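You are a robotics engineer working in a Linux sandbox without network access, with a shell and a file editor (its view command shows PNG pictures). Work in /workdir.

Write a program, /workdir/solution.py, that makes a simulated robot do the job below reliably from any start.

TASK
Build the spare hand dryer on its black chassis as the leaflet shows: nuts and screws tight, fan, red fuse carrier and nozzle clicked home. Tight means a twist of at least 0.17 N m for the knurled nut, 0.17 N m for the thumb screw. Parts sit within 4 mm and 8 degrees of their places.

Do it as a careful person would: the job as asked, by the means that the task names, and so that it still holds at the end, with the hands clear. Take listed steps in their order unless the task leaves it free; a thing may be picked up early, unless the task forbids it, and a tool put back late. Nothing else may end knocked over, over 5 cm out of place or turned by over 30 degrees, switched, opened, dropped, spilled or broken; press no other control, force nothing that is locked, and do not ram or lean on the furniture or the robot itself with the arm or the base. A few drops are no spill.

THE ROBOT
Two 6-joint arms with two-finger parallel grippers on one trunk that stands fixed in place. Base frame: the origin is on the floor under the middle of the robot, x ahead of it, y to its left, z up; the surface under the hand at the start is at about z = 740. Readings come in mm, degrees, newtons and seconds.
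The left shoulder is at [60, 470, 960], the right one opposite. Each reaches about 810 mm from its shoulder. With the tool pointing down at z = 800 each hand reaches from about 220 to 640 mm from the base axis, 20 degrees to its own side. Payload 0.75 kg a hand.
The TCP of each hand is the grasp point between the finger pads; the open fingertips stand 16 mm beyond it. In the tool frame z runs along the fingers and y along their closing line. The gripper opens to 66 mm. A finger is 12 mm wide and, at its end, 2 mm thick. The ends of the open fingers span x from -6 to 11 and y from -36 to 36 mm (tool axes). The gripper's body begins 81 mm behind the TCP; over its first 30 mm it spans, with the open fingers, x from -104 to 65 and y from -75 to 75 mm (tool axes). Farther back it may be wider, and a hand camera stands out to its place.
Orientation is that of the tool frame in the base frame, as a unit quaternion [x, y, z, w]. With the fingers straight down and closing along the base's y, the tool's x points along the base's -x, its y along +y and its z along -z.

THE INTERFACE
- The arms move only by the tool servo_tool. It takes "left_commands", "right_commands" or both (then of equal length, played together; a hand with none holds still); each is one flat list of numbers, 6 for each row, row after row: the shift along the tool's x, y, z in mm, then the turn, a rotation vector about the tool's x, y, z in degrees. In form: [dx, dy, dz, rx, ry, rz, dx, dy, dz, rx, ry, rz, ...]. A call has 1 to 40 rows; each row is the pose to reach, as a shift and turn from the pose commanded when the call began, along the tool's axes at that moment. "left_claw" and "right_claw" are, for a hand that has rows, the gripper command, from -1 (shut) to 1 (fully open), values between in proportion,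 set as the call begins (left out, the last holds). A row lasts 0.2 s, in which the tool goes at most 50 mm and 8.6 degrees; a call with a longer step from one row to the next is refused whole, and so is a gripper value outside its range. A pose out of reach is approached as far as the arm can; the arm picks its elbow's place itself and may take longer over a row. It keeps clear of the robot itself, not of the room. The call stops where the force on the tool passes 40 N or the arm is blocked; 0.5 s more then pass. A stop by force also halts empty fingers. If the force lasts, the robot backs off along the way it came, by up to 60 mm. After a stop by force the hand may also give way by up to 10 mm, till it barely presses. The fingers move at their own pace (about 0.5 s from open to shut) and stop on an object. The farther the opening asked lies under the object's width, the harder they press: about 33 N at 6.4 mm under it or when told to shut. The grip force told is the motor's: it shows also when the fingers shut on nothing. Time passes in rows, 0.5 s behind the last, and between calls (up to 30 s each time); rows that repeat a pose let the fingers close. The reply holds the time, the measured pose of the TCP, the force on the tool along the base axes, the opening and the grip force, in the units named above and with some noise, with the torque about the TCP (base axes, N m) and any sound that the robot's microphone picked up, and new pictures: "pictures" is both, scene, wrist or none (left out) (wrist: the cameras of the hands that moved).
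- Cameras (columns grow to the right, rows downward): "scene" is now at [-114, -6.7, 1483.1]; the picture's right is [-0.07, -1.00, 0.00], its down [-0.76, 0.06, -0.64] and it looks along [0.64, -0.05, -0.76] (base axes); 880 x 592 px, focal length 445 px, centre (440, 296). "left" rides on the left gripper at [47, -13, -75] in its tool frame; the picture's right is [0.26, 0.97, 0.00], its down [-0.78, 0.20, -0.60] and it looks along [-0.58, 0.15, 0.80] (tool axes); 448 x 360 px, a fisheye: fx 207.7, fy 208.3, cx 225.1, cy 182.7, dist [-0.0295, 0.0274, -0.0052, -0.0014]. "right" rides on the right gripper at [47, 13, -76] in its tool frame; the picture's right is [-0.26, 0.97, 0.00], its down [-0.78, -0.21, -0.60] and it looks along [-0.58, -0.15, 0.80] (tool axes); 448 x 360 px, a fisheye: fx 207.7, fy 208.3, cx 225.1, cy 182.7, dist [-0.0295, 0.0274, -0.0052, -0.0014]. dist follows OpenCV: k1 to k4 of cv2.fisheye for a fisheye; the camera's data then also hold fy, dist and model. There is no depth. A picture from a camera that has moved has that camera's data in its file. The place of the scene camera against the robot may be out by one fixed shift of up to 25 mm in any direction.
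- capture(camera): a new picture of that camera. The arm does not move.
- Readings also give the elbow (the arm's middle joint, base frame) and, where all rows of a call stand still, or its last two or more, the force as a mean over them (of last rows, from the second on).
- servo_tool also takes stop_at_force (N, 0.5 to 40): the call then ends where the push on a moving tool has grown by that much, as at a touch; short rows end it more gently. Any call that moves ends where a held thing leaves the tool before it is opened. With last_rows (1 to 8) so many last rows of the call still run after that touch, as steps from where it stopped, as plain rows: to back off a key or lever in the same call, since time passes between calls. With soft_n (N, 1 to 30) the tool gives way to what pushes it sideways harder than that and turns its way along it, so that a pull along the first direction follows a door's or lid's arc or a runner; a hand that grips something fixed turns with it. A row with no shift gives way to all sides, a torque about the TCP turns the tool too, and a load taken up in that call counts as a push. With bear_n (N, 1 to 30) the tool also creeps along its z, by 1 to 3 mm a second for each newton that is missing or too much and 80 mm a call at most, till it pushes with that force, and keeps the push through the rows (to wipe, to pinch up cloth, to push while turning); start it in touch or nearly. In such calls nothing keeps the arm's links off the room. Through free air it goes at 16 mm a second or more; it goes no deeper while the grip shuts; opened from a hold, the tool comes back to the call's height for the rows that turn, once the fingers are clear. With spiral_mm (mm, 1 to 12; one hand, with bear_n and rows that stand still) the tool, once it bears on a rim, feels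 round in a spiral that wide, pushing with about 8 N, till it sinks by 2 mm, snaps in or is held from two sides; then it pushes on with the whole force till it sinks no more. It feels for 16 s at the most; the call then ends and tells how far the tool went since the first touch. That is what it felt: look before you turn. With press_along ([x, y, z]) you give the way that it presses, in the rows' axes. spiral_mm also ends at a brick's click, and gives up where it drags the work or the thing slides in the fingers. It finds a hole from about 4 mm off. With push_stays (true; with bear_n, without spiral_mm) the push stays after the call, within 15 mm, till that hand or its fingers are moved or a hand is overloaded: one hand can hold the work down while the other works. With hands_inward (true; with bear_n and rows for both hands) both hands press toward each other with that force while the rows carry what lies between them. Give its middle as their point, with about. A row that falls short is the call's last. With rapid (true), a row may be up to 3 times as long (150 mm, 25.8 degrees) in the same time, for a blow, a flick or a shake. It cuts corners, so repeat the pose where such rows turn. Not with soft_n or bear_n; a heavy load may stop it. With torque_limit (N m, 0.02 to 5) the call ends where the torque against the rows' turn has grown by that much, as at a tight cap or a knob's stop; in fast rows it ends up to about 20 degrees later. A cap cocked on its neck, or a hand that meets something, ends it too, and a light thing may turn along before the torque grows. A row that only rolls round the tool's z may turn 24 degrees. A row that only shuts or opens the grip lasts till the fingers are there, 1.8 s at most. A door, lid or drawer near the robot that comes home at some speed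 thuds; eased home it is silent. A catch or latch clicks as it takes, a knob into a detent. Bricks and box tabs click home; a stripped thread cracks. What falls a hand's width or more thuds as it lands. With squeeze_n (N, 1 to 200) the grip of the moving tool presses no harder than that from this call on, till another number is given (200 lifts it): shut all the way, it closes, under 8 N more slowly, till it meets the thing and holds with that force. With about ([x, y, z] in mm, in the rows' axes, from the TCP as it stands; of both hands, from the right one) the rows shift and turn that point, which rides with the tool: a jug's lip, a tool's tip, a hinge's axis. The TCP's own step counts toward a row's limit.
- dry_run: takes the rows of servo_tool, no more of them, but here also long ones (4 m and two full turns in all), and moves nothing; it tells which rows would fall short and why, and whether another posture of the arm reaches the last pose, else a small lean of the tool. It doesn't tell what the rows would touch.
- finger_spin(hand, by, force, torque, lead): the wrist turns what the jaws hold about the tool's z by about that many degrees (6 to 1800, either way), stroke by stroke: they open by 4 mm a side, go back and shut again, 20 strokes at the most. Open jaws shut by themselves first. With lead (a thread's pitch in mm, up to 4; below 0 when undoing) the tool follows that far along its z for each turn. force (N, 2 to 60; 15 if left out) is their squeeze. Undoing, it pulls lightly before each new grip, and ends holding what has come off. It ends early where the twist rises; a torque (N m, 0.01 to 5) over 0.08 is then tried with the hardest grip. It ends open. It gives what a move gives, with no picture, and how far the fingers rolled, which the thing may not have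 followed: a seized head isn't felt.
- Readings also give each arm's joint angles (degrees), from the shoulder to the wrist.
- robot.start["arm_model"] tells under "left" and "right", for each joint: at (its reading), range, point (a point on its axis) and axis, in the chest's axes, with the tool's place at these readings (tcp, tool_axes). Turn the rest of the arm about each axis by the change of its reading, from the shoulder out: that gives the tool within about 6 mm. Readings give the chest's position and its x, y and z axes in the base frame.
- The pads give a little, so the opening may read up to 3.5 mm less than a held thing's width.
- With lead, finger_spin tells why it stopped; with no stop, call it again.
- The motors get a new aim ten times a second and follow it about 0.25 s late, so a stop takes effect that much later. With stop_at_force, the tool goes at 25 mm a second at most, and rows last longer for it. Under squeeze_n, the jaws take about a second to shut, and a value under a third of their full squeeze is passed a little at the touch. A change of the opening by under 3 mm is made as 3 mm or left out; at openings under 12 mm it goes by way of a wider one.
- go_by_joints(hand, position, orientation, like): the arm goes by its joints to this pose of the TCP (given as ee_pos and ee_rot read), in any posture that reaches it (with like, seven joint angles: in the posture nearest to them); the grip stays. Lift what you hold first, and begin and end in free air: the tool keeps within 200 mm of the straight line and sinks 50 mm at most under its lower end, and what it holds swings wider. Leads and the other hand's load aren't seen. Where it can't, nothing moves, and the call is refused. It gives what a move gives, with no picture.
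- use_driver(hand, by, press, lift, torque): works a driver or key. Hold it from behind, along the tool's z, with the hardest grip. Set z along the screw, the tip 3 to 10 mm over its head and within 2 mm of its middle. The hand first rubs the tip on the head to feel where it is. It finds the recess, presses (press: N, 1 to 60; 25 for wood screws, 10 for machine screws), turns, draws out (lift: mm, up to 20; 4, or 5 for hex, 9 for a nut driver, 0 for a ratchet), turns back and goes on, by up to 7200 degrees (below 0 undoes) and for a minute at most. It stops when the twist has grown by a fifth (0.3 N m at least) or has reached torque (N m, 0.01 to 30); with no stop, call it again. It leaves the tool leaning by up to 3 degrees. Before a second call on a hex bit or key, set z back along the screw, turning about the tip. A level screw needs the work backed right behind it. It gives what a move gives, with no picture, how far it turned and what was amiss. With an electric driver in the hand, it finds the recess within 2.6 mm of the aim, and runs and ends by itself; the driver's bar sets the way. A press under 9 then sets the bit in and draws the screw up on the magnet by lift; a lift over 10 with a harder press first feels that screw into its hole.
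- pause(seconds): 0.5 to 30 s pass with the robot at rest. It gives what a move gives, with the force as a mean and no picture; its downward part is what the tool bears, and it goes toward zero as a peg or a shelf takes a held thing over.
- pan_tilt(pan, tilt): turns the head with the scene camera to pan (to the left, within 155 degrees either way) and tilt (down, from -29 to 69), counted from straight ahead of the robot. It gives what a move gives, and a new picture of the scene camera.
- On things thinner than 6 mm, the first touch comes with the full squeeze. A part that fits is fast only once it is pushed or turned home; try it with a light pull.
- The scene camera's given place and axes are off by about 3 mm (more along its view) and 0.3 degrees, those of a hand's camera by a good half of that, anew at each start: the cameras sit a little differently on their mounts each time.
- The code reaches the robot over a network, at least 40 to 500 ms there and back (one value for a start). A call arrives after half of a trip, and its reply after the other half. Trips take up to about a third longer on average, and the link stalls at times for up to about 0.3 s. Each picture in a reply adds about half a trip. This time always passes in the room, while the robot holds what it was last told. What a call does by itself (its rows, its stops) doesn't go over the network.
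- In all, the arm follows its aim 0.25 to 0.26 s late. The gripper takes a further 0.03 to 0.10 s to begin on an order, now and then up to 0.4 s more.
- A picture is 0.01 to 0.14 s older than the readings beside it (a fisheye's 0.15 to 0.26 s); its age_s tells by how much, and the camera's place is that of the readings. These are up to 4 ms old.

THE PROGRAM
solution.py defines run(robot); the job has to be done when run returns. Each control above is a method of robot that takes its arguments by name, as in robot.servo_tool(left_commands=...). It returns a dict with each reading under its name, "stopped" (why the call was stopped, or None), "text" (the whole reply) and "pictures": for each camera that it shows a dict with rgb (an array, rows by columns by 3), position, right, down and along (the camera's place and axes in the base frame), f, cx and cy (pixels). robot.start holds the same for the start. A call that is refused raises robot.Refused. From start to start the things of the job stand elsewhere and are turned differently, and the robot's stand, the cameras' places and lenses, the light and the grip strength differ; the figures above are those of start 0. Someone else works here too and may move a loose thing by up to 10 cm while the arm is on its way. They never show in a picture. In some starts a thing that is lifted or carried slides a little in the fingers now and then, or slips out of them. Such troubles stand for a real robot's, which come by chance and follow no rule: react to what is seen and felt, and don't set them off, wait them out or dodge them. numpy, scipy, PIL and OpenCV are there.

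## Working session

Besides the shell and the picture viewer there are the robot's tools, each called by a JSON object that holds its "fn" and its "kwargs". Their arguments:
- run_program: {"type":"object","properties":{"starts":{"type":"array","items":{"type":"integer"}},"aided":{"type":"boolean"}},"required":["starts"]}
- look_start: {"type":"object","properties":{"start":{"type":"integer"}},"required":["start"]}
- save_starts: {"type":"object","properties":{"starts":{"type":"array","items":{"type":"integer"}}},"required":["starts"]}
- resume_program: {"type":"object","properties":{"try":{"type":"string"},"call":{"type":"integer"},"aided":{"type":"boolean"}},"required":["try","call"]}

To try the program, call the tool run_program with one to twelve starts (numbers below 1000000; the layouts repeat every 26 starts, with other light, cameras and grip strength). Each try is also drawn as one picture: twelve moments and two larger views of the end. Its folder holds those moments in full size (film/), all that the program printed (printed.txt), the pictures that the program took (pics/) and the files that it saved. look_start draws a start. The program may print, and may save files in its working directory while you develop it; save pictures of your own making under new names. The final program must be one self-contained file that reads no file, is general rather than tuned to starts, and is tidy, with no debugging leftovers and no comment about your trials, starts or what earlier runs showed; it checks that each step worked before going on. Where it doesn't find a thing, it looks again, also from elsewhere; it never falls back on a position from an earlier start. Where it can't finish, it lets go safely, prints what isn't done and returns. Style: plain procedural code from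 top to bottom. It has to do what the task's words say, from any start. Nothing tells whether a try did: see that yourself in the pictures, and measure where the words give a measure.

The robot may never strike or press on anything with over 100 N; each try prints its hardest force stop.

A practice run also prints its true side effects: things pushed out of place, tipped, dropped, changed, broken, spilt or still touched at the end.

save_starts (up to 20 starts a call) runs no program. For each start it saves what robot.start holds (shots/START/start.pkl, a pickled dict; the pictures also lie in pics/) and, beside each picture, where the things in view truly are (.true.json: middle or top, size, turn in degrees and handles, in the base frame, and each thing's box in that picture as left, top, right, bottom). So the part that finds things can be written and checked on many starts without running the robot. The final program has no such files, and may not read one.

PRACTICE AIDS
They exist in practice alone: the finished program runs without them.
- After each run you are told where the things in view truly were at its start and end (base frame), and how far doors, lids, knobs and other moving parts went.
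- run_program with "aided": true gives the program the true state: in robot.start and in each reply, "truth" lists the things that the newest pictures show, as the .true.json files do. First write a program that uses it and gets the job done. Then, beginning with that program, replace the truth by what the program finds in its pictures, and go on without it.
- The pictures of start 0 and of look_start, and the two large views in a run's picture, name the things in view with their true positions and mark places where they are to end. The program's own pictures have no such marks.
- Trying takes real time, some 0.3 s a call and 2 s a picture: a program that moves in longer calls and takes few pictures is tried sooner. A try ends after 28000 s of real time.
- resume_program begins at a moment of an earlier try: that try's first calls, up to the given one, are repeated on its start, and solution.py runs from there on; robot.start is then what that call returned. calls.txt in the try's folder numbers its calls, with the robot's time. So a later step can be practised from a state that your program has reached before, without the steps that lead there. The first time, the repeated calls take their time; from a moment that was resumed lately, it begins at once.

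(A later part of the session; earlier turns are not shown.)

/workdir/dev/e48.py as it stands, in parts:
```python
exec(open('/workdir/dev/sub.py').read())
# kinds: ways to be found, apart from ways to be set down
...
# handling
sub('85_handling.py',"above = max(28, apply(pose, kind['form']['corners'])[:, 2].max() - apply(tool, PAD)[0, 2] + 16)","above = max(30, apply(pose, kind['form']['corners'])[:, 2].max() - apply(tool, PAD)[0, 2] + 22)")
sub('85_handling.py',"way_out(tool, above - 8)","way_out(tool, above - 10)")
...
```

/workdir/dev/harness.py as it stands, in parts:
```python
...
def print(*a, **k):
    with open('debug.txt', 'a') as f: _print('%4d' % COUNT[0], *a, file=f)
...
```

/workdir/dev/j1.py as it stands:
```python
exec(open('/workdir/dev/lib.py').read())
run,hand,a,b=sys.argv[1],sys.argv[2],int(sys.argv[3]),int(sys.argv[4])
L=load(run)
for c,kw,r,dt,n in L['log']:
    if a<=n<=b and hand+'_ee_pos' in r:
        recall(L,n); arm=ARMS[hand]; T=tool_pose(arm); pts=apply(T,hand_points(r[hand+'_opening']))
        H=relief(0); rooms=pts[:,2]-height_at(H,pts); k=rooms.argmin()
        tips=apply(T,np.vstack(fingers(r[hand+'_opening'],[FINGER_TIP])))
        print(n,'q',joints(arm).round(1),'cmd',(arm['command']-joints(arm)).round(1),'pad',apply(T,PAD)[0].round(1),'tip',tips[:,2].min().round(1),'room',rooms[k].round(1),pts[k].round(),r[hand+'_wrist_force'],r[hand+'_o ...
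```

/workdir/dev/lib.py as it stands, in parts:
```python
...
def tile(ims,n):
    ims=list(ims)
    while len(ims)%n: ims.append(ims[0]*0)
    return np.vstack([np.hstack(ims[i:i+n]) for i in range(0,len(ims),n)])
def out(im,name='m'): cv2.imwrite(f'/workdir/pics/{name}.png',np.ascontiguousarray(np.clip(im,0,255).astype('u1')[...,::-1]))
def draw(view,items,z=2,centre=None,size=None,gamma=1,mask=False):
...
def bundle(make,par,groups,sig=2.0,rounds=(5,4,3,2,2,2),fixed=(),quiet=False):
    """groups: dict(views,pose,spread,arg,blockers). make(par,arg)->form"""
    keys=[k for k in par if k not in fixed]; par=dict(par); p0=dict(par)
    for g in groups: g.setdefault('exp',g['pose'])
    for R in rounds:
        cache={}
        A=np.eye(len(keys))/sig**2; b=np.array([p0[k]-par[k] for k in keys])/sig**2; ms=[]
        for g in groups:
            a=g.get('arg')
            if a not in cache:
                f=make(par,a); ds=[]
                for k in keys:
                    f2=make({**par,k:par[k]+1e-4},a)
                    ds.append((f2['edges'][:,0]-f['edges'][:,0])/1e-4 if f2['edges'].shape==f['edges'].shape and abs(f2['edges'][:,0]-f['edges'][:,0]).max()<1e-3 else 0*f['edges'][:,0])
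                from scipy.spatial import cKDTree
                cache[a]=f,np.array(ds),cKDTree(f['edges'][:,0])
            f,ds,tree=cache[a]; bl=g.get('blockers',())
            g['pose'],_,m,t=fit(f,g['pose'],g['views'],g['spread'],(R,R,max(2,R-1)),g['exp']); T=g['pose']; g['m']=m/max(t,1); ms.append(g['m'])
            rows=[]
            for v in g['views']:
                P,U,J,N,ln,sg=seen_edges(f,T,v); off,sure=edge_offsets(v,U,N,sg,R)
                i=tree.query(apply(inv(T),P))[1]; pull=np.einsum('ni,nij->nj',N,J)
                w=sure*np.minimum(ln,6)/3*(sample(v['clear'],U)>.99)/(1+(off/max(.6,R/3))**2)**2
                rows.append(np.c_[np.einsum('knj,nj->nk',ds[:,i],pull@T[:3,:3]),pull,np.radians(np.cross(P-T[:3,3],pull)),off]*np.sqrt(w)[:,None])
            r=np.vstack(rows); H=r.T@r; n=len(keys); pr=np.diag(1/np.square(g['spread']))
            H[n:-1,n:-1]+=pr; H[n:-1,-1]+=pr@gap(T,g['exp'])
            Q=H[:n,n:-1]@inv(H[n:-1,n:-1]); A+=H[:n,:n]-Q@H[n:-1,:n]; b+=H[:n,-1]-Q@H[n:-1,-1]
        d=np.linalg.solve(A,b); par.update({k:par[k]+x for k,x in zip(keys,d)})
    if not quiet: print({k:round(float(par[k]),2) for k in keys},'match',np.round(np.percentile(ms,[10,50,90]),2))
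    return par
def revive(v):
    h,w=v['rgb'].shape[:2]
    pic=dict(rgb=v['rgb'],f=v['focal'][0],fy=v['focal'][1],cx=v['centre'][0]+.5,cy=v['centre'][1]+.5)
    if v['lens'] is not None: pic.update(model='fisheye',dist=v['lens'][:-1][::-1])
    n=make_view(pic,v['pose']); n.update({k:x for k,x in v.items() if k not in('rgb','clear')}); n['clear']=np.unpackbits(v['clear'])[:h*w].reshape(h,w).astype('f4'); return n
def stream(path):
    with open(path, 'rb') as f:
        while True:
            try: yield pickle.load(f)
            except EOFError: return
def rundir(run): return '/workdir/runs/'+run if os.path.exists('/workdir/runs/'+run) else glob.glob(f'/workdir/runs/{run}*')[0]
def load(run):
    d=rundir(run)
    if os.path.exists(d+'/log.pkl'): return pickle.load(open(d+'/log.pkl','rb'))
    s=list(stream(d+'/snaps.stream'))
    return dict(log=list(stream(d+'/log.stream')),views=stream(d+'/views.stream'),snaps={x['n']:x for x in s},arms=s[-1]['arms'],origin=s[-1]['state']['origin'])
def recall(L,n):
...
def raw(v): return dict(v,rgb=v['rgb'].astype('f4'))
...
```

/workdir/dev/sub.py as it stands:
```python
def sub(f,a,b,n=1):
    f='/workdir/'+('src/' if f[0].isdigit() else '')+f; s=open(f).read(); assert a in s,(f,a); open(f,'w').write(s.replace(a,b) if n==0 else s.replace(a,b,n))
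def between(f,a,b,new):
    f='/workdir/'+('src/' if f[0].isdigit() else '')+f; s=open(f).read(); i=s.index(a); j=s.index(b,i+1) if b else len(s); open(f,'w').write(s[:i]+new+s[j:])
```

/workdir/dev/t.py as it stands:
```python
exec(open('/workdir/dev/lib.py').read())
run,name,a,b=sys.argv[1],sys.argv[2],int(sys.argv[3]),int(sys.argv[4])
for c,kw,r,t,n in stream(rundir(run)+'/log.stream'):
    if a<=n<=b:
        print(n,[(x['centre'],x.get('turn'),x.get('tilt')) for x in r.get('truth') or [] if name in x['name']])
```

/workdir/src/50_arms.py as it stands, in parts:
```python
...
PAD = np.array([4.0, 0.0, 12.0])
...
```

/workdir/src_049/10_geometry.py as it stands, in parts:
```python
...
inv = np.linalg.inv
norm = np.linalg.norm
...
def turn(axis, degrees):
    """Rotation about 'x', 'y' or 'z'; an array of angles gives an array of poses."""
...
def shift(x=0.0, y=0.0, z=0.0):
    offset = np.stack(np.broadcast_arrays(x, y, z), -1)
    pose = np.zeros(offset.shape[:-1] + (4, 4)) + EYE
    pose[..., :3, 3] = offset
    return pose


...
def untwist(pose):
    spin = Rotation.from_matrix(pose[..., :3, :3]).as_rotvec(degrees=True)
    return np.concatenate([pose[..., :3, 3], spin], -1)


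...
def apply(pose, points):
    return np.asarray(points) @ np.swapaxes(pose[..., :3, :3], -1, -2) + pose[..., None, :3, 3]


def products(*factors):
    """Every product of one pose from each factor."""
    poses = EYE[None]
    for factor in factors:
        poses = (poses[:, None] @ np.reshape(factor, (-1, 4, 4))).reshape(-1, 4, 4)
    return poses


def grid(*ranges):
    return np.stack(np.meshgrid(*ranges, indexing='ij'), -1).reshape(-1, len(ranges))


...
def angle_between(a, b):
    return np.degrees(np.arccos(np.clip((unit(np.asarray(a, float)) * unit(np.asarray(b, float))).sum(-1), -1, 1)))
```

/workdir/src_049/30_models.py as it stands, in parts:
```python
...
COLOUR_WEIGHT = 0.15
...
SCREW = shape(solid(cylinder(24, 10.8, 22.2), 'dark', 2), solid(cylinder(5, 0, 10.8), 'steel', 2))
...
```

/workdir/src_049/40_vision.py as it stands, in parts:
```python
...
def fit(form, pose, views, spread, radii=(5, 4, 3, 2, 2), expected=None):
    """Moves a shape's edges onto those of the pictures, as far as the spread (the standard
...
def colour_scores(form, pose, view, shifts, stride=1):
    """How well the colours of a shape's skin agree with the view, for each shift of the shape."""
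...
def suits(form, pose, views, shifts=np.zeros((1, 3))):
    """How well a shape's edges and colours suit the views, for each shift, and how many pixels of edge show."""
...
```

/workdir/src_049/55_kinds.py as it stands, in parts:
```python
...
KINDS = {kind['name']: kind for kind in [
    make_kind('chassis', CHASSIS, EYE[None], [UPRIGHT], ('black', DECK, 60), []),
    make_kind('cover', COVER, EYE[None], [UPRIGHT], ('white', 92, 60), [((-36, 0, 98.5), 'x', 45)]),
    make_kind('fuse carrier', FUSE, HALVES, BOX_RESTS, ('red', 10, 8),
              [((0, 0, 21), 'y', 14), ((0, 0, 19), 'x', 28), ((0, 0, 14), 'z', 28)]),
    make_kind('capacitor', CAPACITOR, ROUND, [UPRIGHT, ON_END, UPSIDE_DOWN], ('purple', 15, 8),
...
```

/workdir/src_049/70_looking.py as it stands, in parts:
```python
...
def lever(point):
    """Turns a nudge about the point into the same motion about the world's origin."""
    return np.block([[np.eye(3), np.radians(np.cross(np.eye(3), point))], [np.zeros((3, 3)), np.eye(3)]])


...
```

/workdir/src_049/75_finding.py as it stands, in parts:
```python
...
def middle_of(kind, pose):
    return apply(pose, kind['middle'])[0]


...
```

```bash
cd /workdir; s() { echo "== $1"; awk -v a=$2 -v b=$3 '$1>=a && $1<=b' runs/049_start$1/debug.txt | grep -v " leg " | cut -c1-150; }; s 260 1165 1214; s 260 1300 1320;  s 273 966 1000; python3 dev/t.py 049_start260 "thumb screw" 1200 1226 | tail -12 | cut -c1-170; python3 - <<'E'
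exec(open('/workdir/dev/lib.py').read())
ims=[]
for run,calls in [('049_start260',(1219,1247)),('049_start262',(995,998)),('049_start273',(965,968))]:
    for v in stream(rundir(run)+'/views.stream'):
        if v['call'] in calls:
            v=raw(v); v['blockers']=[]
            im=draw(v,[(SCREW,v['tool']@v['hold'])],3.5,apply(v['tool'],PAD)[0],(460,400),.7); cv2.putText(im,run[-3:]+' %d'%v['call'],(3,14),0,.5,(255,255,0)); ims.append(im)
out(tile(ims,3))
E
```

```text
== 260
1177    twists [-0.07 -0.02 -0.    0.02  0.02  0.06  0.13  0.26  0.28  0.32  0.23  0.37  0.24] 6.22
1179    sight cover [2.77 4.26 0.29 0.02 0.   0.32] 0.58 289
1181    sight cover [-0.74  0.42  0.39 -0.08  0.09 -0.48] 0.68 550
1181    seat [ 1.13 -0.69 -0.8   0.61 -0.47  8.21] 1.11
1181 @ thumb screw clock 3618 real 7385 cpu 326 rss 403
1181 Done: thumb screw.
1183   plan 1 right True 0.0
1185    seen [ 1.69  0.12 -0.    0.01 -0.01 -0.11] 1.31
1187    at [ 0.09 -0.45  1.44 -0.06  0.17  0.21]
1190    hold [ 0.21 -0.08  0.06  0.12 -1.73 -0.  ] 1.57 22.4 [  1.8   0.4  -0.5   0.7 -18.9   4. ] 2.13
1193    hold [ 0.01 -0.01  0.    0.02 -0.43 -0.  ] 1.1 22.4 [  1.5   0.4  -0.2   0.8 -17.1   4.1] 1.62
1193    sight cover [ 0.22 -0.12  0.98  0.15 -0.06  0.49] 0.57 618
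1195    land [-0.38  0.28 -0.06  0.28 -0.02  0.23] 10.6
1196    land [ 1.31 -1.54  0.31  0.32 -0.15 -0.13] 12.2
1197    land [ 0.52  0.27 -0.26  0.43 -0.32 -0.01] 9.8
1198    land [ 0.71  0.96 -0.65  0.4  -0.31 -0.07] 10.4
1201    hold [ 0.03  0.02 -0.01  0.02 -0.02  0.03] 2.05 22.4 [ 0.4  0.1 -0.7  0.3 -0.4  1.2] 2.13
1201    sight cover [ 0.9   0.34  0.55  0.22 -0.14 -0.1 ] 0.7 492
1202    land [ 1.81 -0.66  0.42  0.4  -0.09 -0.09] 11.1
1203    land [ 0.93  1.84 -1.43  0.36 -0.41  0.21] 11.0
1204    land [-1.59  1.12  0.08  0.22  0.04 -0.11] 9.4
1205    land [ 0.13  0.52 -0.23  0.47 -0.25  0.06] 11.7
1206    land [ 1.01 -1.09  0.19  0.35 -0.3  -0.19] 12.1
1207    land [ 0.9  -0.33  0.02  0.3  -0.21 -0.02] 11.6
1210    hold [ 0.29  0.01  0.04  0.02 -0.23  0.03] 1.85 22.4 [-0.3  0.2  1.6  0.3 -0.2  1.2] 2.07
1210    sight cover [ 0.17 -0.13  0.72  0.23 -0.19 -0.03] 0.72 484
1211    land [ 0.54  1.23  2.41  0.43 -0.22 -0.03] 9.3
1212    land [ 0.92  0.97  2.32  0.3  -0.36  0.02] 7.3
1213    land [-0.43  1.6   2.52  0.42 -0.21  0.07] 9.3
1214    land [ 0.93 -2.55  2.32  0.34 -0.37 -0.51] 8.5
== 260
1301    hold [ 0.01 -0.    0.03  0.01 -0.18  0.02] 1.03 22.4 [-1.7 -0.3  3.1 -0.2  7.3  1.8] 1.04
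1301    sight cover [ 0.96 -0.27  0.31 -0.04 -0.19 -0.52] 0.74 912
1304    land [-0.69  0.15 -3.74  0.32 -0.28  0.15] 7.0
1306    pull -0.0 0.5 -15.1
1309    turning right 37 0.0
1311    spot 0 [-1.75  0.18 -1.8 ] [-1.75  0.18  3.8 ] 1.27
== 273
 974    sight cover [ 0.47  0.32 -0.19  0.1  -0.13  0.14] 0.78 860
 976    sight cover [-0.92  0.03  1.03  0.34 -0.03 -0.09] 0.84 911
 978   watch thumb screw 0.04
 982   inspect thumb screw [-131. -268.   19.] 2 1.46 0.47
 982   plan 114 right True 40.0
 985    seen [-0.17 -0.8  -0.    0.05  0.   -0.08] 1.1
 989    at [-0.92 -0.01  0.64 -0.14  0.05 -0.21]
 992    hold [-0.38 -0.    0.01  0.01 -1.69  0.01] 1.46 22.4 [-0.7 -0.1  0.5  0.  -2.1 -0.1] 1.48
 995    hold [ 0.06 -0.01  0.02 -0.01 -0.    0.02] 1.06 22.4 [-0.2 -0.1  0.5 -0.2 -0.3  0.7] 1.09
 995    sight cover [ 1.1   0.88  0.41  0.05 -0.1  -0.25] 0.92 371
 997    land [-1.8  -0.64 -2.83 -0.21  0.36  0.08] 7.4
 999    pull 0.1 0.4 -4.5
1000    pull 0.1 0.5 -7.0
1215 [([614.0, 0.0, 845.0], None, 0), ([441.0, -138.0, 855.0], None, 33)]
1216 [([614.0, 0.0, 845.0], None, 0), ([442.0, -137.0, 854.0], None, 41)]
1217 [([614.0, 0.0, 845.0], None, 0), ([440.0, -139.0, 869.0], None, 42)]
1218 [([614.0, 0.0, 845.0], None, 0), ([441.0, -136.0, 865.0], None, 42)]
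1219 [([614.0, 0.0, 845.0], None, 0), ([440.0, -136.0, 865.0], None, 42)]
1220 [([614.0, 0.0, 845.0], None, 0), ([442.0, -137.0, 866.0], None, 37)]
1221 [([614.0, 0.0, 845.0], None, 0), ([442.0, -136.0, 854.0], None, 43)]
1222 [([614.0, 0.0, 845.0], None, 0), ([443.0, -136.0, 853.0], None, 46)]
1223 [([614.0, 0.0, 845.0], None, 0), ([441.0, -136.0, 856.0], None, 47)]
1224 [([614.0, 0.0, 845.0], None, 0), ([442.0, -135.0, 861.0], None, 47)]
1225 [([614.0, 0.0, 845.0], None, 0), ([440.0, -136.0, 853.0], None, 47)]
1226 [([614.0, 0.0, 845.0], None, 0), ([439.0, -134.0, 853.0], None, 47)]
```

View /workdir/pics/m.png

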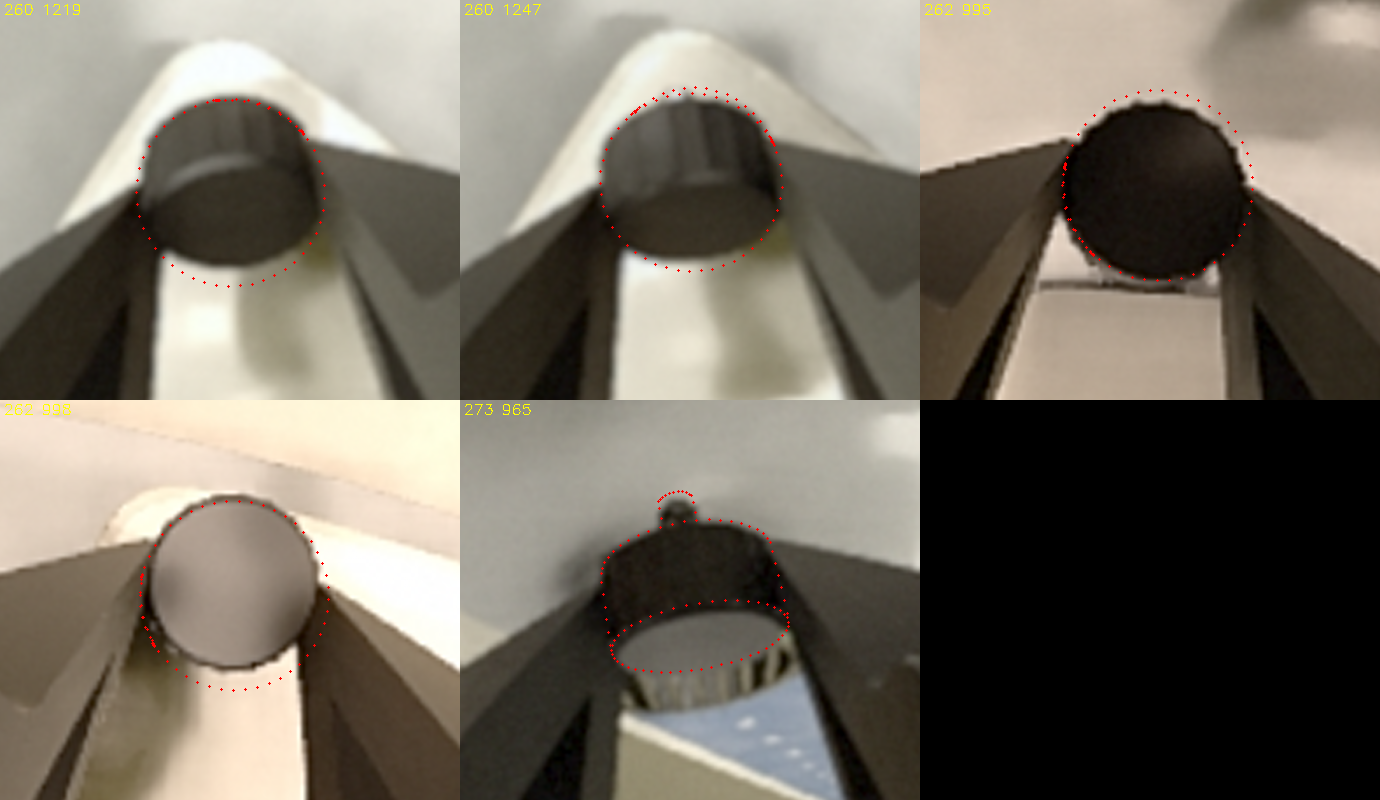

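```bash
cd /workdir; cat > dev/i6.py <<'E'
exec(open('/workdir/dev/lib.py').read())
_print=print
R=[]
def fits(form,seeds,view,spread,expected):
    found=[]
    for seed in seeds:
        pose,_,matched,length=fit(form,seed,[view],spread,(6,4,3,2,2),expected)
        s=suits(form,pose,[view])[0][0]; c=COLOUR_WEIGHT*colour_scores(form,pose,view,np.zeros((1,3)))[0]
        found.append((s+matched-.4*length,s-c,c,matched,length,pose))
    return found
for d in sorted(glob.glob('/workdir/runs/04[79]*'))[int(sys.argv[1])::2]:
    run=os.path.basename(d); L=load(run)
    for v in L['views']:
        if v['tag'] not in('pick','carry_over') or not v['held'] or v['held'] not in ('thumb screw','knurled nut','motor mount','motor','fan wheel','nozzle'): continue
        v=revive(v); kind=KINDS[v['held']]; form=kind['form']; tool=v['tool']; looseness=1 if v['tag']=='pick' else .4
        pads, pose = tool @ shift(*PAD), tool @ v['hold']
        carry = lever(pads[:3, 3] - pose[:3, 3]) @ np.kron(np.eye(2), tool[:3, :3])
        firm, loose = [carry @ np.diag(np.square(spread)) @ carry.T for spread in (looseness * np.array([1, 0.3, 0.5, 1, 3, 1.5]), [5, 0.4, 4, 2, 12, 5])]
        slips = products(shift(*grid([-5, 0, 5], [0], [-4, 0, 4]).T), turn('y', [-14, 0, 14])); slips = np.vstack([slips, turn('z', [-12, -6, 6, 12])])
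        A=fits(form,[pose],v,firm,pose); B=fits(form,pads @ slips @ inv(pads) @ pose,v,loose,pose)
        ts=[t for t in v['truth'] or [] if t['name'].endswith(v['held'])]; o=L['origin'][:3,3]
        b=[t for t in v['truth'] or [] if t['name']=='grey work board']
        t=min(ts,key=lambda t:norm(t['centre']-o-middle_of(kind,pose))) if ts else None
        R.append(dict(run=run[:3]+run[-3:],call=v['call'],tag=v['tag'],name=v['held'],A=A[0],B=B,t=t,o=o,pads=pads,pose=pose))
pickle.dump(R,open('/tmp/i6_%s.pkl'%sys.argv[1],'wb'))
E
time (python3 dev/i6.py 0 & python3 dev/i6.py 1; wait); cat > dev/i7.py <<'E'
exec(open('/workdir/dev/lib.py').read())
R=pickle.load(open('/tmp/i6_0.pkl','rb'))+pickle.load(open('/tmp/i6_1.pkl','rb'))
tilt=lambda p: angle_between(p[:3,2],(0,0,1))
print(len(R))
for r in sorted(R,key=lambda r:(r['name'],r['run'],r['call'])):
    a=r['A']; b=max(r['B'],key=lambda e:e[0]); qa,qb=a[0]/(a[4]+60),b[0]/(b[4]+60); ea,eb=a[3]/(a[4]+30),b[3]/(b[4]+30)
    tt=r['t'] and r['t']['tilt']; fold=lambda x: min(x,180-x)
    acc=qb>max(1.25*qa+.2,.3)
    if acc or tt is not None and abs(fold(tilt(a[5]))-fold(tt))>6:
        print(r['run'],r['call'],r['tag'][:4],r['name'][-5:],'ACC' if acc else '   ','q %.2f %.2f e %.2f %.2f'%(qa,qb,ea,eb),untwist(inv(r['pads'])@b[5]@inv(r['pose'])@r['pads'])[[0,2,4,5]].round().astype(int),'tilt %.0f %.0f true'%(tilt(a[5]),tilt(b[5])),tt)
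E
python3 dev/i7.py
```

```text
619
047247 680 pick wheel ACC q 0.69 1.45 e 0.35 0.86 [-2  0 -1  0] tilt 1 0 true 1
047248 741 pick wheel ACC q 1.26 1.89 e 0.50 0.59 [-2  2  0 -3] tilt 1 3 true 0
047242 517 pick d nut     q 0.60 0.87 e 0.41 0.56 [-1  3  7 -1] tilt 83 92 true 90
047242 520 carr d nut     q 0.84 1.22 e 0.38 0.56 [ 2  0 11  0] tilt 0 11 true 7
049262 488 carr d nut ACC q 0.66 1.30 e 0.20 0.76 [ 1  3 -2  0] tilt 0 2 true 3
049272 278 carr d nut ACC q 0.78 1.63 e 0.10 0.80 [ 1  3 -2  0] tilt 0 1 true 2
049273 293 pick d nut ACC q 0.07 0.31 e 0.55 0.68 [-1  3  6  1] tilt 3 5 true 0
049264 257 carr motor ACC q 0.08 0.52 e 0.33 0.43 [ 5 -2  0  2] tilt 1 2 true 0
049264 266 carr motor ACC q 0.18 0.67 e 0.26 0.57 [-2  5  8  2] tilt 1 8 true 7
049267 242 pick motor ACC q 0.51 0.85 e 0.47 0.76 [-2  3  0  0] tilt 2 1 true 1
049267 245 carr motor ACC q 0.16 0.84 e 0.29 0.73 [-3  3  0 -4] tilt 0 1 true 0
049272 249 carr motor ACC q -0.04 0.62 e 0.28 0.57 [2 2 0 4] tilt 0 0 true 1
047237 200 carr mount ACC q 0.36 0.67 e 0.20 0.39 [ 1 -2 26  3] tilt 90 116 true 91
047237 222 carr mount ACC q 0.57 0.97 e 0.17 0.61 [ 2  0 -1  1] tilt 0 1 true 0
047237 1307 carr screw     q 1.37 1.30 e 0.66 0.72 [-1  3 11 -1] tilt 1 11 true 7
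047242 1232 pick screw     q 0.70 1.02 e 0.22 0.39 [ 1 -3 22  1] tilt 23 6 true 48
047242 1235 carr screw ACC q 0.20 0.58 e 0.18 0.34 [ 1 -2 21 -1] tilt 1 22 true 71
047242 1251 carr screw     q 0.42 0.60 e 0.29 0.41 [ 1 -3  2  0] tilt 1 3 true 50
047242 1273 carr screw ACC q 0.40 0.69 e 0.29 0.46 [-1  0  5 -1] tilt 1 7 true 50
047242 1297 carr screw     q 0.29 0.51 e 0.30 0.46 [-3 -1 21 -2] tilt 1 22 true 48
047242 1319 carr screw     q 0.52 0.60 e 0.38 0.46 [-3 -1 21 -2] tilt 1 23 true 48
047242 1341 carr screw     q 0.95 0.95 e 0.41 0.50 [-4 -2 30  0] tilt 0 31 true 47
047242 1373 pick screw ACC q 0.20 0.50 e 0.21 0.25 [ -4   1 -22   2] tilt 180 159 true 49
047242 1378 carr screw     q 0.49 0.51 e 0.23 0.27 [  4  -2 -26  -1] tilt 180 154 true 44
047242 1410 pick screw     q -0.19 0.21 e 0.13 0.18 [ -5   1 -13   2] tilt 179 168 true 39
047242 1438 carr screw     q 0.91 1.01 e 0.43 0.50 [-1  1  5  0] tilt 1 3 true 139
047242 1449 carr screw     q 0.95 1.06 e 0.46 0.52 [-1  2  4 -1] tilt 1 3 true 138
047242 1458 carr screw     q 0.92 0.99 e 0.45 0.48 [-1  1  4 -1] tilt 1 2 true 139
047242 1469 carr screw     q 0.86 0.95 e 0.45 0.52 [-1  2  4 -1] tilt 1 3 true 139
047242 1478 carr screw     q 0.88 0.96 e 0.46 0.51 [-1  2  4 -1] tilt 1 2 true 139
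047242 1490 carr screw     q 1.38 1.52 e 0.45 0.52 [-1  1  4 -1] tilt 1 4 true 139
047248 1037 carr screw ACC q -0.03 1.29 e 0.11 0.66 [-6  1  8 -1] tilt 1 8 true 9
049260 1193 carr screw ACC q 1.10 1.62 e 0.45 0.71 [  1   0 -17   4] tilt 0 16 true 0
049260 1201 carr screw     q 2.05 2.13 e 0.68 0.73 [ 0 -1  0  1] tilt 0 0 true 19
049260 1210 carr screw     q 1.85 2.07 e 0.58 0.72 [0 2 0 1] tilt 0 1 true 21
049260 1219 carr screw ACC q 1.41 2.05 e 0.44 0.63 [0 4 5 0] tilt 0 5 true 42
049260 1247 carr screw     q 1.22 1.73 e 0.35 0.39 [-1  2  1  0] tilt 1 2 true 48
049260 1268 carr screw     q 1.14 1.30 e 0.38 0.48 [0 4 0 0] tilt 47 47 true 2
049262 998 carr screw ACC q 0.44 1.11 e 0.34 0.66 [-1  7 15 -3] tilt 0 15 true 2
049262 1002 carr screw     q 1.84 1.86 e 0.61 0.67 [-1  1  2  0] tilt 47 45 true 58
049262 1030 carr screw ACC q 0.53 1.15 e 0.33 0.66 [-1  4 -8  2] tilt 0 8 true 2
049262 1212 carr screw ACC q 0.55 0.91 e 0.42 0.73 [-2  4 -6 -1] tilt 1 7 true 1
049267 1240 pick screw     q 1.94 1.93 e 0.70 0.74 [ 0  1 -3  0] tilt 8 7 true 0
049267 1243 carr screw     q 1.47 1.91 e 0.38 0.72 [ 0  3 -8 -1] tilt 0 7 true 7
049273 965 pick screw ACC q 1.05 1.60 e 0.36 0.49 [  2 -11  -9  -1] tilt 2 9 true 1
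real	2m36.705s
user	4m24.042s
sys	0m7.399s
```

```bash
cd /workdir; sed -e "s/\[5, 0.4, 4, 2, 12, 5\]/[4, 0.4, 2.5, 1.5, 4, 4]/; s/turn('y', \[-14, 0, 14\])/turn('y', [-7, 0, 7])/; s/\[-4, 0, 4\]/[-3, 0, 3]/; s/i6_/i8_/" dev/i6.py > dev/i8.py; (python3 dev/i8.py 0 & python3 dev/i8.py 1; wait); sed -e "s/i6_/i8_/g; s/acc=qb>max(1.25\*qa+.2,.3)/qa,qb=max(qa,ea-.15),max(qb,eb-.15); acc=qb>max(1.25*qa+.2,.3)/" dev/i7.py > /tmp/i9.py; python3 /tmp/i9.py | grep -v 047242.1
```

```text
619
047247 680 pick wheel ACC q 0.69 1.45 e 0.35 0.86 [-2  0 -1  0] tilt 1 0 true 1
047248 741 pick wheel ACC q 1.26 1.88 e 0.50 0.58 [-2  2  0 -3] tilt 1 3 true 0
047242 517 pick d nut ACC q 0.60 0.97 e 0.41 0.58 [0 2 6 0] tilt 83 91 true 90
047242 520 carr d nut     q 0.84 1.03 e 0.38 0.56 [-1 -1 -5  1] tilt 0 5 true 7
049262 488 carr d nut ACC q 0.66 1.29 e 0.20 0.74 [ 1  2 -2  0] tilt 0 2 true 3
049272 278 carr d nut ACC q 0.78 1.63 e 0.10 0.79 [ 1  3 -1  0] tilt 0 1 true 2
049264 257 carr motor ACC q 0.18 0.56 e 0.33 0.46 [ 5 -1  2  3] tilt 1 2 true 0
049264 266 carr motor ACC q 0.18 0.62 e 0.26 0.49 [-1  3  7  2] tilt 1 7 true 7
049267 242 pick motor ACC q 0.51 0.84 e 0.47 0.75 [-2  3  0  0] tilt 2 1 true 1
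049267 245 carr motor ACC q 0.16 0.84 e 0.29 0.74 [-3  3  0 -4] tilt 0 1 true 0
049272 249 carr motor ACC q 0.13 0.61 e 0.28 0.56 [2 2 0 4] tilt 0 0 true 1
047237 222 carr mount ACC q 0.57 0.97 e 0.17 0.61 [ 2  0 -1  1] tilt 0 1 true 0
047237 1307 carr screw     q 1.37 1.40 e 0.66 0.70 [0 0 0 0] tilt 1 0 true 7
047248 1037 carr screw ACC q -0.03 1.23 e 0.11 0.65 [-6  1  8 -1] tilt 1 7 true 9
049260 1201 carr screw     q 2.05 2.10 e 0.68 0.73 [ 0 -1  0  1] tilt 0 0 true 19
049260 1210 carr screw     q 1.85 2.08 e 0.58 0.71 [0 1 0 1] tilt 0 1 true 21
049260 1219 carr screw     q 1.41 1.70 e 0.44 0.60 [0 3 0 0] tilt 0 0 true 42
049260 1247 carr screw     q 1.22 1.34 e 0.35 0.43 [-1  1 -3  0] tilt 1 3 true 48
049260 1268 carr screw     q 1.14 1.25 e 0.38 0.43 [ 0  1 -2  1] tilt 47 49 true 2
049262 998 carr screw ACC q 0.44 1.07 e 0.34 0.65 [-1  5 -2  0] tilt 0 2 true 2
049262 1002 carr screw     q 1.84 1.89 e 0.61 0.65 [0 1 1 0] tilt 47 46 true 58
049262 1030 carr screw ACC q 0.53 1.16 e 0.33 0.61 [-1  5 -2  1] tilt 0 3 true 2
049262 1212 carr screw ACC q 0.55 0.90 e 0.42 0.71 [-2  3 -5 -1] tilt 1 6 true 1
049267 1240 pick screw     q 1.94 1.93 e 0.70 0.75 [ 0  1 -3  0] tilt 8 7 true 0
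049267 1243 carr screw     q 1.47 1.90 e 0.38 0.66 [ 1  2 -6  0] tilt 0 5 true 7
```

```bash
cd /workdir; python3 - <<'E'
exec(open('/workdir/dev/sub.py').read())
sub('85_handling.py',"[5, 0.4, 4, 2, 12, 5]","[4, 0.4, 2.3, 1.5, 4, 4]")
sub('85_handling.py',"[-4, 0, 4]).T), turn('y', [-14, 0, 14]))","[-3, 0, 3]).T), turn('y', [-14, -7, 0, 7, 14]))")
E
s() { echo "== $1"; awk -v a=$2 -v b=$3 '$1>=a && $1<=b' runs/049_start$1/debug.txt | grep -v " leg " | cut -c1-130; }; s 267 762 835; s 270 455 500; s 270 800 900 | grep -v sight
```

```text
== 267
 762    land [ 0.06  0.82 -0.64  0.53 -0.39 -0.07] 5.1
 763    land [-0.41 -0.57 -0.68  0.42 -0.14 -0.07] 3.2
 764    land [ 0.08  0.02 -4.2   0.18 -0.18  0.28] 1.4
 766    lowered [ 0.39  0.48  0.    0.32 -0.27 -0.08] [-6.7 -6.4  1.6]
 771    sight chassis [ 0.01 -0.24  0.41 -0.11  0.04 -0.01] 0.84 1208
 773    sight chassis [-0.09 -0.44  0.52 -0.02  0.07  0.24] 0.82 906
 773    seat [ 0.39  0.75  1.46 -0.24 -0.38  8.37] 1.57
 775    spot 0 [-0.35 -0.12 -0.22] [0.03 0.63 1.24] 1.7
 782    press 5 [ 0.19  0.01 -0.45] [ 4.4  5.1 11.3]
 783    press 10 [ 0.18  0.12 -0.33] [ 5.7  6.4 14.7]
 784    press 15 [ 0.1  -0.03 -0.51] [-7.1 -5.2 17.2]
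 785    press 20 [ 0.12 -0.08 -0.75] [-6.3 -4.9 21. ]
 786    press 25 [ 0.17 -0.17 -0.66] [-0.2  1.4 28.5]
 787    press 30 [ 0.28 -0.27 -0.66] [ 1.   1.2 33.3]
 788    press 35 [ 0.31 -0.3  -0.67] [ 1.6  1.  35.8]
 790 Trouble: the fan wheel has not clicked.
 793    sight chassis [-0.29  0.52  0.53 -0.02 -0.03 -0.26] 0.83 976
 795    sight chassis [ 0.18  0.61  0.   -0.05  0.06  0.1 ] 0.83 1219
 799    sight chassis [-0.02 -0.9   0.88  0.04 -0.02  0.06] 0.81 881
 801    sight chassis [0.26 0.13 0.07 0.02 0.01 0.16] 0.83 352
 801    seat [ 0.39  0.02  1.7   0.41 -0.83  1.35] 1.53
 803    spot 0 [ 0.1   0.12 -0.53] [0.49 0.15 1.17] 1.66
 807    press 5 [0.2  0.02 0.02] [-11.4  -8.   10.2]
 808    press 10 [ 0.22 -0.09 -0.08] [-0.4  0.  13.7]
 809 HEARD snap
 809    press 15 [ 0.11 -0.76 -1.18] [ 5.   4.9 19.6]
 811 @ fan wheel clock 2133 real 4496 cpu 206 rss 252
 811 Done: fan wheel.
 813   plan 133 left False 0.0
 815    seen [ 1.05 -0.5  -0.   -0.13 -0.1  -0.26] 1.75
 818    at [ 0.12 -1.07  0.53 -0.06 -0.1  -0.11]
 821    hold [ 0.35  0.06  0.02 -0.65 -0.72  0.05] 2.21 15.0 [ 0.4  0.1  0.  -0.7 -0.7  0. ] 2.2
 824    hold [ 0.    0.02 -0.02 -0.02 -0.02 -0.  ] 2.43 15.0 [ 0.   0.  -0.1 -0.   0.  -0. ] 2.43
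 829    lowered [0.12 2.96 0.7  0.46 0.3  0.13] [-5.1  8.1  6.8]
 832   plan 5 right True 5.0
 835    seen [ 1.52 -0.3   0.01  0.11  0.02 -0.16] 1.82
== 270
 456    sight chassis [ 0.38 -0.34 -0.06 -0.19 -0.01  0.22] 0.57 1370
 456    seat [ 0.01 -0.03  0.35 -0.24 -0.17 -8.21] 1.23
 456 @ knurled nut clock 1272 real 2797 cpu 201 rss 256
 456 Done: knurled nut.
 458   plan 84 left True 25.0
 461    seen [ 0.13 -0.83 -0.    0.    0.03  0.19] 1.26
 464    at [ 0.21 -0.18 -0.34 -0.07 -0.07  0.04]
 467    hold [-0.07 -0.    0.03 -0.17 -2.81  0.16] 1.56 22.0 [-1.   0.2  1.6 -0.3 -4.1  1.1] 1.64
 470    hold [ 0.02 -0.   -0.01 -0.02 -1.15  0.02] 0.76 22.0 [-0.8  0.2  1.2 -0.1 -3.3  0.7] 0.9
 470    sight chassis [ 1.84 -0.77  0.22 -0.2   0.16 -0.3 ] 0.73 470
 470 Trouble: the arm does not reach.
 473    hold [-0.    0.01  0.   -0.02 -0.58  0.02] 1.12 22.0 [-0.3  0.1  0.4 -0.1 -1.4  0.7] 1.15
 477    lowered [ 0.07 -1.44  2.04 -0.31 -0.12 -0.02] [-0.5  2.1  6.8]
 483    sight chassis [-1.88 -0.5   0.19 -0.01  0.06  0.04] 0.78 1145
 485    sight chassis [ 0.51  0.24 -0.49  0.1   0.32  0.28] 0.73 1206
 487   watch knurled nut 0.99
 491   inspect knurled nut [-160.  -31.    7.] 2 1.2 0.66
 491   plan 22 right True 15.0
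 495    seen [-0.62  2.76  0.01 -0.02 -0.02  0.01] 1.32
== 270
 800    seen [ 0.43 -0.64 -0.   -0.04 -0.01 -0.75] 1.34
 803    at [-0.01 -0.17 -1.07  0.08  0.17  0.12]
 806    hold [ 0.86  0.02  0.12 -0.1   0.54  1.04] 1.65 26.9 [-1.4  0.1  5.3 -0.1 -2.8  1.6] 1.87
 810    hold [ 0.32  0.    0.05 -0.02 -0.88  0.13] 1.75 26.9 [-0.1 -0.   0.9  0.1 -1.3  0.6] 1.77
 812    land [-0.15  0.12 -1.31 -0.24 -0.27 -0.05] 9.9
 813    land [-0.06  0.16 -1.61 -0.3  -0.3  -0.09] 10.7
 814    land [-0.07  0.2  -1.54 -0.24 -0.44  0.14] 10.9
 815    land [-0.06  0.2  -1.33 -0.16 -0.18  0.02] 9.8
 818    hold [-0.03 -0.01  0.01 -0.01 -0.1   0.04] 1.76 26.9 [-0.3 -0.1  0.7 -0.1  0.   0.2] 1.77
 820    land [-0.19 -0.18 -1.38 -0.23 -0.19 -0.03] 11.5
 821    land [-0.11 -0.32 -1.4  -0.36 -0.16  0.02] 11.7
 822    land [-0.   -0.29 -1.2  -0.42 -0.13  0.24] 10.4
 823    land [ 0.02 -0.38 -1.27 -0.46 -0.25  0.1 ] 11.0
 824    land [ 0.07 -0.34 -1.13 -0.46 -0.31  0.32] 10.1
 825    land [ 0.11 -0.34 -1.58 -0.32 -0.24 -0.05] 11.2
 828    hold [ 0.05 -0.    0.03 -0.01  0.39  0.04] 1.8 26.9 [-0.5 -0.1  1.3  0.1  0.2  0.1] 1.86
 830    land [ 0.53 -0.05 -1.57 -0.2  -0.15  0.  ] 12.2
 831    land [ 0.62  0.01 -1.5  -0.08 -0.28  0.16] 11.3
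 832    land [ 0.52 -0.02 -1.28 -0.17 -0.21 -0.32] 9.3
 833    land [ 0.6  -2.14  1.64 -0.5  -0.52  0.  ] 14.1
 834    land [ 0.62 -0.06 -1.21 -0.21 -0.21  0.48] 9.9
 835    land [ 0.73 -0.06 -1.58 -0.12 -0.08  0.09] 12.2
 838    hold [-0.01 -0.01  0.01  0.01  0.13 -0.05] 1.78 26.9 [-0.4 -0.1  1.   0.1 -0.  -0.2] 1.83
 839    land [ 1.66  1.08  0.92  0.01 -0.39  0.47] 14.4
 840    land [ 1.46 -0.13  1.15 -0.54 -0.39  0.24] 14.2
 841    land [ 0.1   0.01 -0.47 -0.21 -0.41 -0.51] 7.0
 842    land [ 0.17 -0.08 -1.15 -0.14 -0.61  0.14] 9.3
 843    land [ 0.05 -3.85  1.62 -0.57 -0.7  -0.39] 11.1
 844    land [ 0.42 -0.06 -1.67 -0.05 -0.16  0.29] 11.5
 847    hold [-0.06 -0.   -0.    0.01 -0.25 -0.07] 1.73 26.9 [-0.3 -0.   0.3  0.1 -0.6 -0.3] 1.75
 848    land [ 5.26  0.37  1.97 -0.54 -0.94 -0.09] 11.5
 849    land [-0.34  0.04 -1.35 -0.45 -0.52 -0.45] 8.2
 850    land [-0.38 -0.06 -0.84 -0.21 -0.63  0.01] 7.0
 851    land [-1.48 -2.43  1.63 -0.31 -0.6  -0.35] 10.6
 852    land [ 0.01 -0.32 -1.55 -0.25 -0.17  0.55] 9.0
 853    land [ 1.72 -2.5   1.22 -0.71 -0.57  0.42] 12.5
 853 Trouble: the fuse carrier does not go into its place.
 857    hold [-0.02 -0.01  0.02  0.01 -0.42 -0.05] 1.68 26.9 [-0.9 -0.   1.9  0.  -1.1 -0.7] 1.82
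 859    lowered [ 1.06 -1.07  3.   -0.38 -0.    0.19] [-2.4  4.9  9.2]
 869   watch fuse carrier 0.99
 873   inspect fuse carrier [-149.   59.   14.] 2 1.13 0.01
 876   inspect fuse carrier [-149.   59.   14.] 3 1.24 0.12
 876   plan 16 left True 0.0
 879    seen [-0.24 -0.18 -0.    0.   -0.04 -0.15] 1.51
 886    at [-1.12 -0.03 -0.49 -0.05 -0.14 -0.02]
 889    hold [-0.3  -0.04  0.05 -0.14 -0.82 -0.27] 1.49 12.9 [-0.5  0.1  0.6 -0.2 -0.8 -0.6] 1.5
 892    hold [ 0.2  -0.01  0.03  0.05  0.65 -0.02] 1.22 12.9 [-0.   0.   0.8  0.5  1.1  0. ] 1.28
 893    land [ 0.56 -0.46 -3.01 -0.34 -0.33  0.3 ] 7.0
 894    lowered [ 0.43 -0.33  0.39 -0.3  -0.29  0.3 ] [-6.   7.4  6. ]
 895    press 5 [ 0.09 -0.49 -1.31] [-5.5  7.1 10.4]
 896    press 10 [ 0.28 -0.49 -2.01] [ 1.5  0.1 13.9]
 897    press 15 [ 0.06 -0.3  -2.9 ] [ 3.1 -2.3 16.8]
 898    press 20 [-0.06 -0.3  -3.4 ] [ 1.4 -0.7 19.8]
 899 HEARD snap
 899    press 25 [ 0.28 -0.51 -7.09] [ 8.  -8.4 21.6]
```

```bash
cd /workdir; s() { echo "== $1"; awk -v a=$2 -v b=$3 '$1>=a && $1<=b' runs/049_start$1/debug.txt | grep -v "Trouble: the .* arm was" | cut -c1-130; }; s 272 200 235; python3 dev/j1.py 049_start272 right 215 218 | cut -c1-170; s 275 553 580;  python3 dev/j1.py 049_start275 left 559 563 | cut -c1-170; s 278 1222 1250; python3 dev/j1.py 049_start278 left 1228 1232 | cut -c1-170; s 279 512 548;  python3 dev/j1.py 049_start279 right 519 523 | cut -c1-170
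```

```text
== 272
 203    seen [-1.39  0.27 -0.02  0.02  0.01  0.07] 1.2
 206    at [ 0.27 -0.07 -0.93 -0.12  0.1  -0.04]
 209    hold [-0.25 -0.01  0.04  0.01 -1.33 -0.01] 1.02 17.1 [-1.3  0.   1.6 -0.2 -3.1  0.5] 1.11
 212    hold [ 0.01 -0.01  0.01 -0.01  0.16  0.01] 0.79 16.8 [-1.3  0.   3.1 -0.2  1.8  0.6] 1.05
 212    sight chassis [ 0.78 -0.56 -0.53  0.    0.11  0.04] 0.66 989
 214    land [ 0.72  1.48  1.38  0.8  -0.57  0.02] 7.0
 215    land [-0.11 -0.01 -3.67  0.5  -0.07  0.04] 2.9
 217 STOPPED stopped in row 7 (right hand): the force on the tool passed its limit at 40 N (the readings are from after the stop);
 224    sight chassis [-0.29  0.99  0.27 -0.    0.06  0.19] 0.88 1084
 226    sight chassis [ 0.06 -0.46 -0.17  0.06 -0.04 -0.03] 0.81 1168
 230    sight chassis [-0.44 -0.18 -0.06 -0.02 -0.11 -0.04] 0.75 921
 232    sight chassis [ 0.88 -0.15  0.07 -0.02  0.06  0.09] 0.78 1043
 232    seat [-0.64  0.31 -0.37 -1.26 -1.39  8.  ] 0.99
 232 @ motor mount clock 631 real 1067 cpu 122 rss 251
 232 Done: motor mount.
 234   plan 28 left True 30.0
215 q [ 40.8 -22.6  41.6   3.5  39.3  -8.3] cmd [-0.2 -0.8 -0.3 -0.4 -0.5  0.2] pad [ 46.6 -58.7  43.2] tip 38.2 room -23.0 [ 39. -55.  38.] [-2.8, -2.3, 2.9] 16.8 
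216 q [ 41.  -21.6  41.4   2.6  38.7  -7.7] cmd [ 0.2  0.3 -1.1  0.4 -1.2 -0.1] pad [ 46.8 -58.4  34.4] tip 29.4 room -31.9 [ 38. -53.  29.] [-17.6, -17.3, 11.7] 18.5 
217 q [ 40.9 -21.2  40.9   3.   38.9  -8.1] cmd [ 0.  -1.7 -0.6  0.1 -0.5  0. ] pad [ 47.1 -58.   32.8] tip 27.8 room -33.4 [ 38. -53.  28.] [-2.7, -3.1, 1.8] 18.5 stoppe
218 q [ 41.  -21.2  41.    2.9  38.9  -8.1] cmd [-0.  -1.7 -0.6  0.2 -0.5  0. ] pad [ 47.  -58.   32.9] tip 27.9 room -11.4 [ 38. -53.  28.] [-3.1, -2.9, 1.8] 18.5 
== 275
 558    leg 4 5.94 0.25 0.15 [-0.7  0.3]
 562 STOPPED stopped in row 1 (left hand): the force on the tool passed its limit at 40 N (the readings are from after the stop); 
 566    sight chassis [0.37 4.02 0.23 0.   0.04 2.34] 0.85 1199
 568    sight chassis [-0.31  0.14 -0.25  0.07  0.06 -0.02] 0.86 1359
 570    turning left 12 40.0
 573    spot 5.94 [ 1.6  -0.32 -0.  ] [ 1.6  -0.32  0.35] 1.3
559 q [-45.9 -19.8  41.7   9.8  28.  -10.6] cmd [ 0.2 -2.  -0.8 -0.2  0.   0.2] pad [44.2 57.8 39.5] tip 34.0 room 2.5 [32. 46. 34.] [9.1, -12.4, -5.8] 32.6 
560 q [-45.8 -19.8  41.8   9.6  27.8 -10.5] cmd [-0.5 -0.4 -1.2  0.1  0.4  0.1] pad [44.5 57.8 39.3] tip 33.8 room 2.4 [53. 71. 34.] [-2.2, 3.2, 3.4] 32.6 
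561 q [-45.8 -19.8  41.8   9.6  28.  -10.5] cmd [-0.5 -0.3 -1.4  0.3  0.4 -0.1] pad [44.2 58.1 39.4] tip 33.9 room 2.5 [32. 46. 34.] [-5.9, 7.2, 1.5] 32.6 
562 q [-45.7 -19.8  41.6  10.1  28.  -10.9] cmd [-0.1 -1.3 -0.7  0.1  0.2 -0.1] pad [46.4 58.8 40.9] tip 35.4 room 4.0 [34. 47. 35.] [5.4, -4.9, -0.2] 32.6 stopped in row
563 q [  8.  -97.8  99.8   0.   86.9   0.3] cmd [ 0.2 -1.3 -0.3  0.   0.4 -0.2] pad [-202.6  571.8  294.7] tip 290.7 room 299.7 [-210.  588.  291.] [5.8, -0.2, 2.4] 32.6 
== 278
1222    at [ 0.69 -0.69 -0.03 -0.08 -0.21  0.28]
1225    hold [-0.19 -0.08 -0.06 -0.04  0.4  -0.09] 2.16 22.4 [-0.8  0.1  1.6 -0.  -6.4  1.7] 2.06
1228    hold [ 0.05 -0.01  0.    0.   -0.13 -0.  ] 1.03 22.4 [-0.5  0.1  1.5 -0.  -6.3  1.3] 1.04
1228    sight cover [ 0.29 -1.58  0.1   0.2  -0.02 -0.29] 0.67 701
1231 STOPPED stopped in row 12 (left hand): the force on the tool passed its limit at 40 N (the readings are from after the stop);
1234    hold [ 0.2  -0.02  0.03 -0.03  0.14 -0.04] 1.49 22.4 [-0.5  0.1  2.2 -0.1 -6.2  0.3] 1.51
1237    lowered [-1.77  0.46  0.26  0.18  0.01 -0.6 ] [-7.   5.9  6.3]
1244    sight cover [-2.12  1.31 -0.84 -0.03 -0.05 -0.5 ] 0.78 836
1246    sight cover [ 0.24  0.19  0.15  0.12 -0.17  0.06] 0.7 999
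1248   watch thumb screw 1.0
1228 q [-66.8 -29.3  41.   26.6  58.4 118.7] cmd [-0.4 -1.2  1.1  0.8 -0.8 -1.2] pad [-78.9 -69.5 123.7] tip 118.3 room -11.8 [-78. -57. 118.] [1.4, -0.8, 3.6] 22.4 
1229 q [-66.8 -29.1  41.3  26.9  57.8 118.6] cmd [-0.5 -0.9  0.4  0.8 -0.2 -0.9] pad [-78.5 -70.2 120.9] tip 115.5 room -14.6 [-78. -58. 116.] [2.4, -3.2, 3.4] 22.4 
1230 q [-66.9 -28.9  41.4  27.5  58.3 117.6] cmd [-0.3 -1.  -0.2  0.2 -0.3 -0.2] pad [-78.9 -68.2 118.4] tip 113.1 room -17.0 [-84. -79. 113.] [-6.4, 17.5, 0.6] 22.4 
1231 q [-67.1 -28.3  42.7  28.4  56.4 116. ] cmd [-0.  -1.8  0.1  0.4 -0.4 -0.2] pad [-80.5 -69.7 106.8] tip 101.4 room -28.7 [-80. -58. 101.] [0.3, -3.4, 0.0] 22.4 stopp
1232 q [-48.4 -48.7  84.  -18.9  56.6 112.1] cmd [-0.1 -0.9  0.4  0.1 -0.5 -0.5] pad [-154.2  122.7   57.1] tip 53.0 room 47.1 [-83.  86. 139.] [1.6, -1.7, 3.9] 22.4 
== 279
 512    land [ 1.21  2.43 19.54  1.3  -1.39  0.16] 27.8
 513    land [ 1.26  2.45 20.31  1.4  -1.68  0.23] 25.9
 514    land [ 1.5   2.1  20.75  1.49 -1.8   0.07] 25.3
 517    hold [ 0.01 -0.   -0.   -0.   -0.16 -0.01] 0.6 21.8 [-0.  -0.   0.   0.  -0.6 -0.3] 0.61
 517    sight chassis [ 0.    0.16 -0.18 -0.01  0.02 -0.01] 0.8 858
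 522 STOPPED stopped in row 11 (right hand): the force on the tool passed its limit at 40 N (the readings are from after the stop)
 525    hold [-0.24 -0.01 -0.01 -0.01  0.04 -0.01] 0.48 21.8 [-0.9 -0.1  1.1 -0.2  0.1 -0.8] 0.54
 527    lowered [ 1.71 -0.12 -0.11 -0.18 -0.05  0.14] [ -6.3 -13.5   5.2]
 534    sight chassis [ 0.34 -0.08  0.34 -0.03  0.05  0.08] 0.84 1198
 536    sight chassis [-0.07  0.03 -0.24  0.01 -0.18  0.02] 0.83 1114
 538   watch cover 0.69
 538   watch knurled nut 1.0
 542   inspect cover [ -10. -271.   54.] 2 1.03 1.45
 546   inspect knurled nut [-158.  -30.    7.] 2 1.38 0.88
 546   room None ['cover']
 546   aside cover 118
 548    seen [-0.44  0.04 -2.12  0.13 -0.    0.22] 1.2
519 q [  38.7  -15.9   27.    -4.6   43.1 -165.2] cmd [-0.4  1.1  1.  -0.4 -1.3  0.5] pad [ 53.2 -55.1  66.3] tip 60.9 room -9.0 [ 46. -47.  61.] [-4.3, -4.1, 20.2] 21.8 
520 q [  38.7  -15.8   26.8   -4.6   43.1 -165.2] cmd [-0.4  1.2  1.2 -0.5 -1.6  0.5] pad [ 53.4 -54.8  66.3] tip 60.9 room -9.0 [ 58. -66.  61.] [-3.3, -0.7, 22.0] 21.8 
521 q [  38.8  -15.9   27.1   -4.6   42.7 -165.1] cmd [-0.4  1.5  1.  -0.4 -1.1  0.4] pad [ 53.7 -54.2  66.9] tip 61.5 room -8.4 [ 58. -66.  62.] [5.5, 6.7, 23.2] 21.8 
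522 q [  38.8  -16.1   27.4   -4.8   42.1 -165. ] cmd [-0.   0.4  0.3 -0.1 -0.6  0.1] pad [ 54.1 -53.   68.8] tip 63.4 room -6.5 [ 58. -64.  63.] [8.1, 6.2, 1.6] 21.8 sto
523 q [ 63.6 -32.5  63.5 -40.9  50.6 -88. ] cmd [ 0.2  1.3 -0.   0.9 -0.5 -0.4] pad [-158.7  -31.4   51.8] tip 46.3 room 46.3 [-161.  -20.   46.] [1.9, 3.0, 3.4] 21.8 
```

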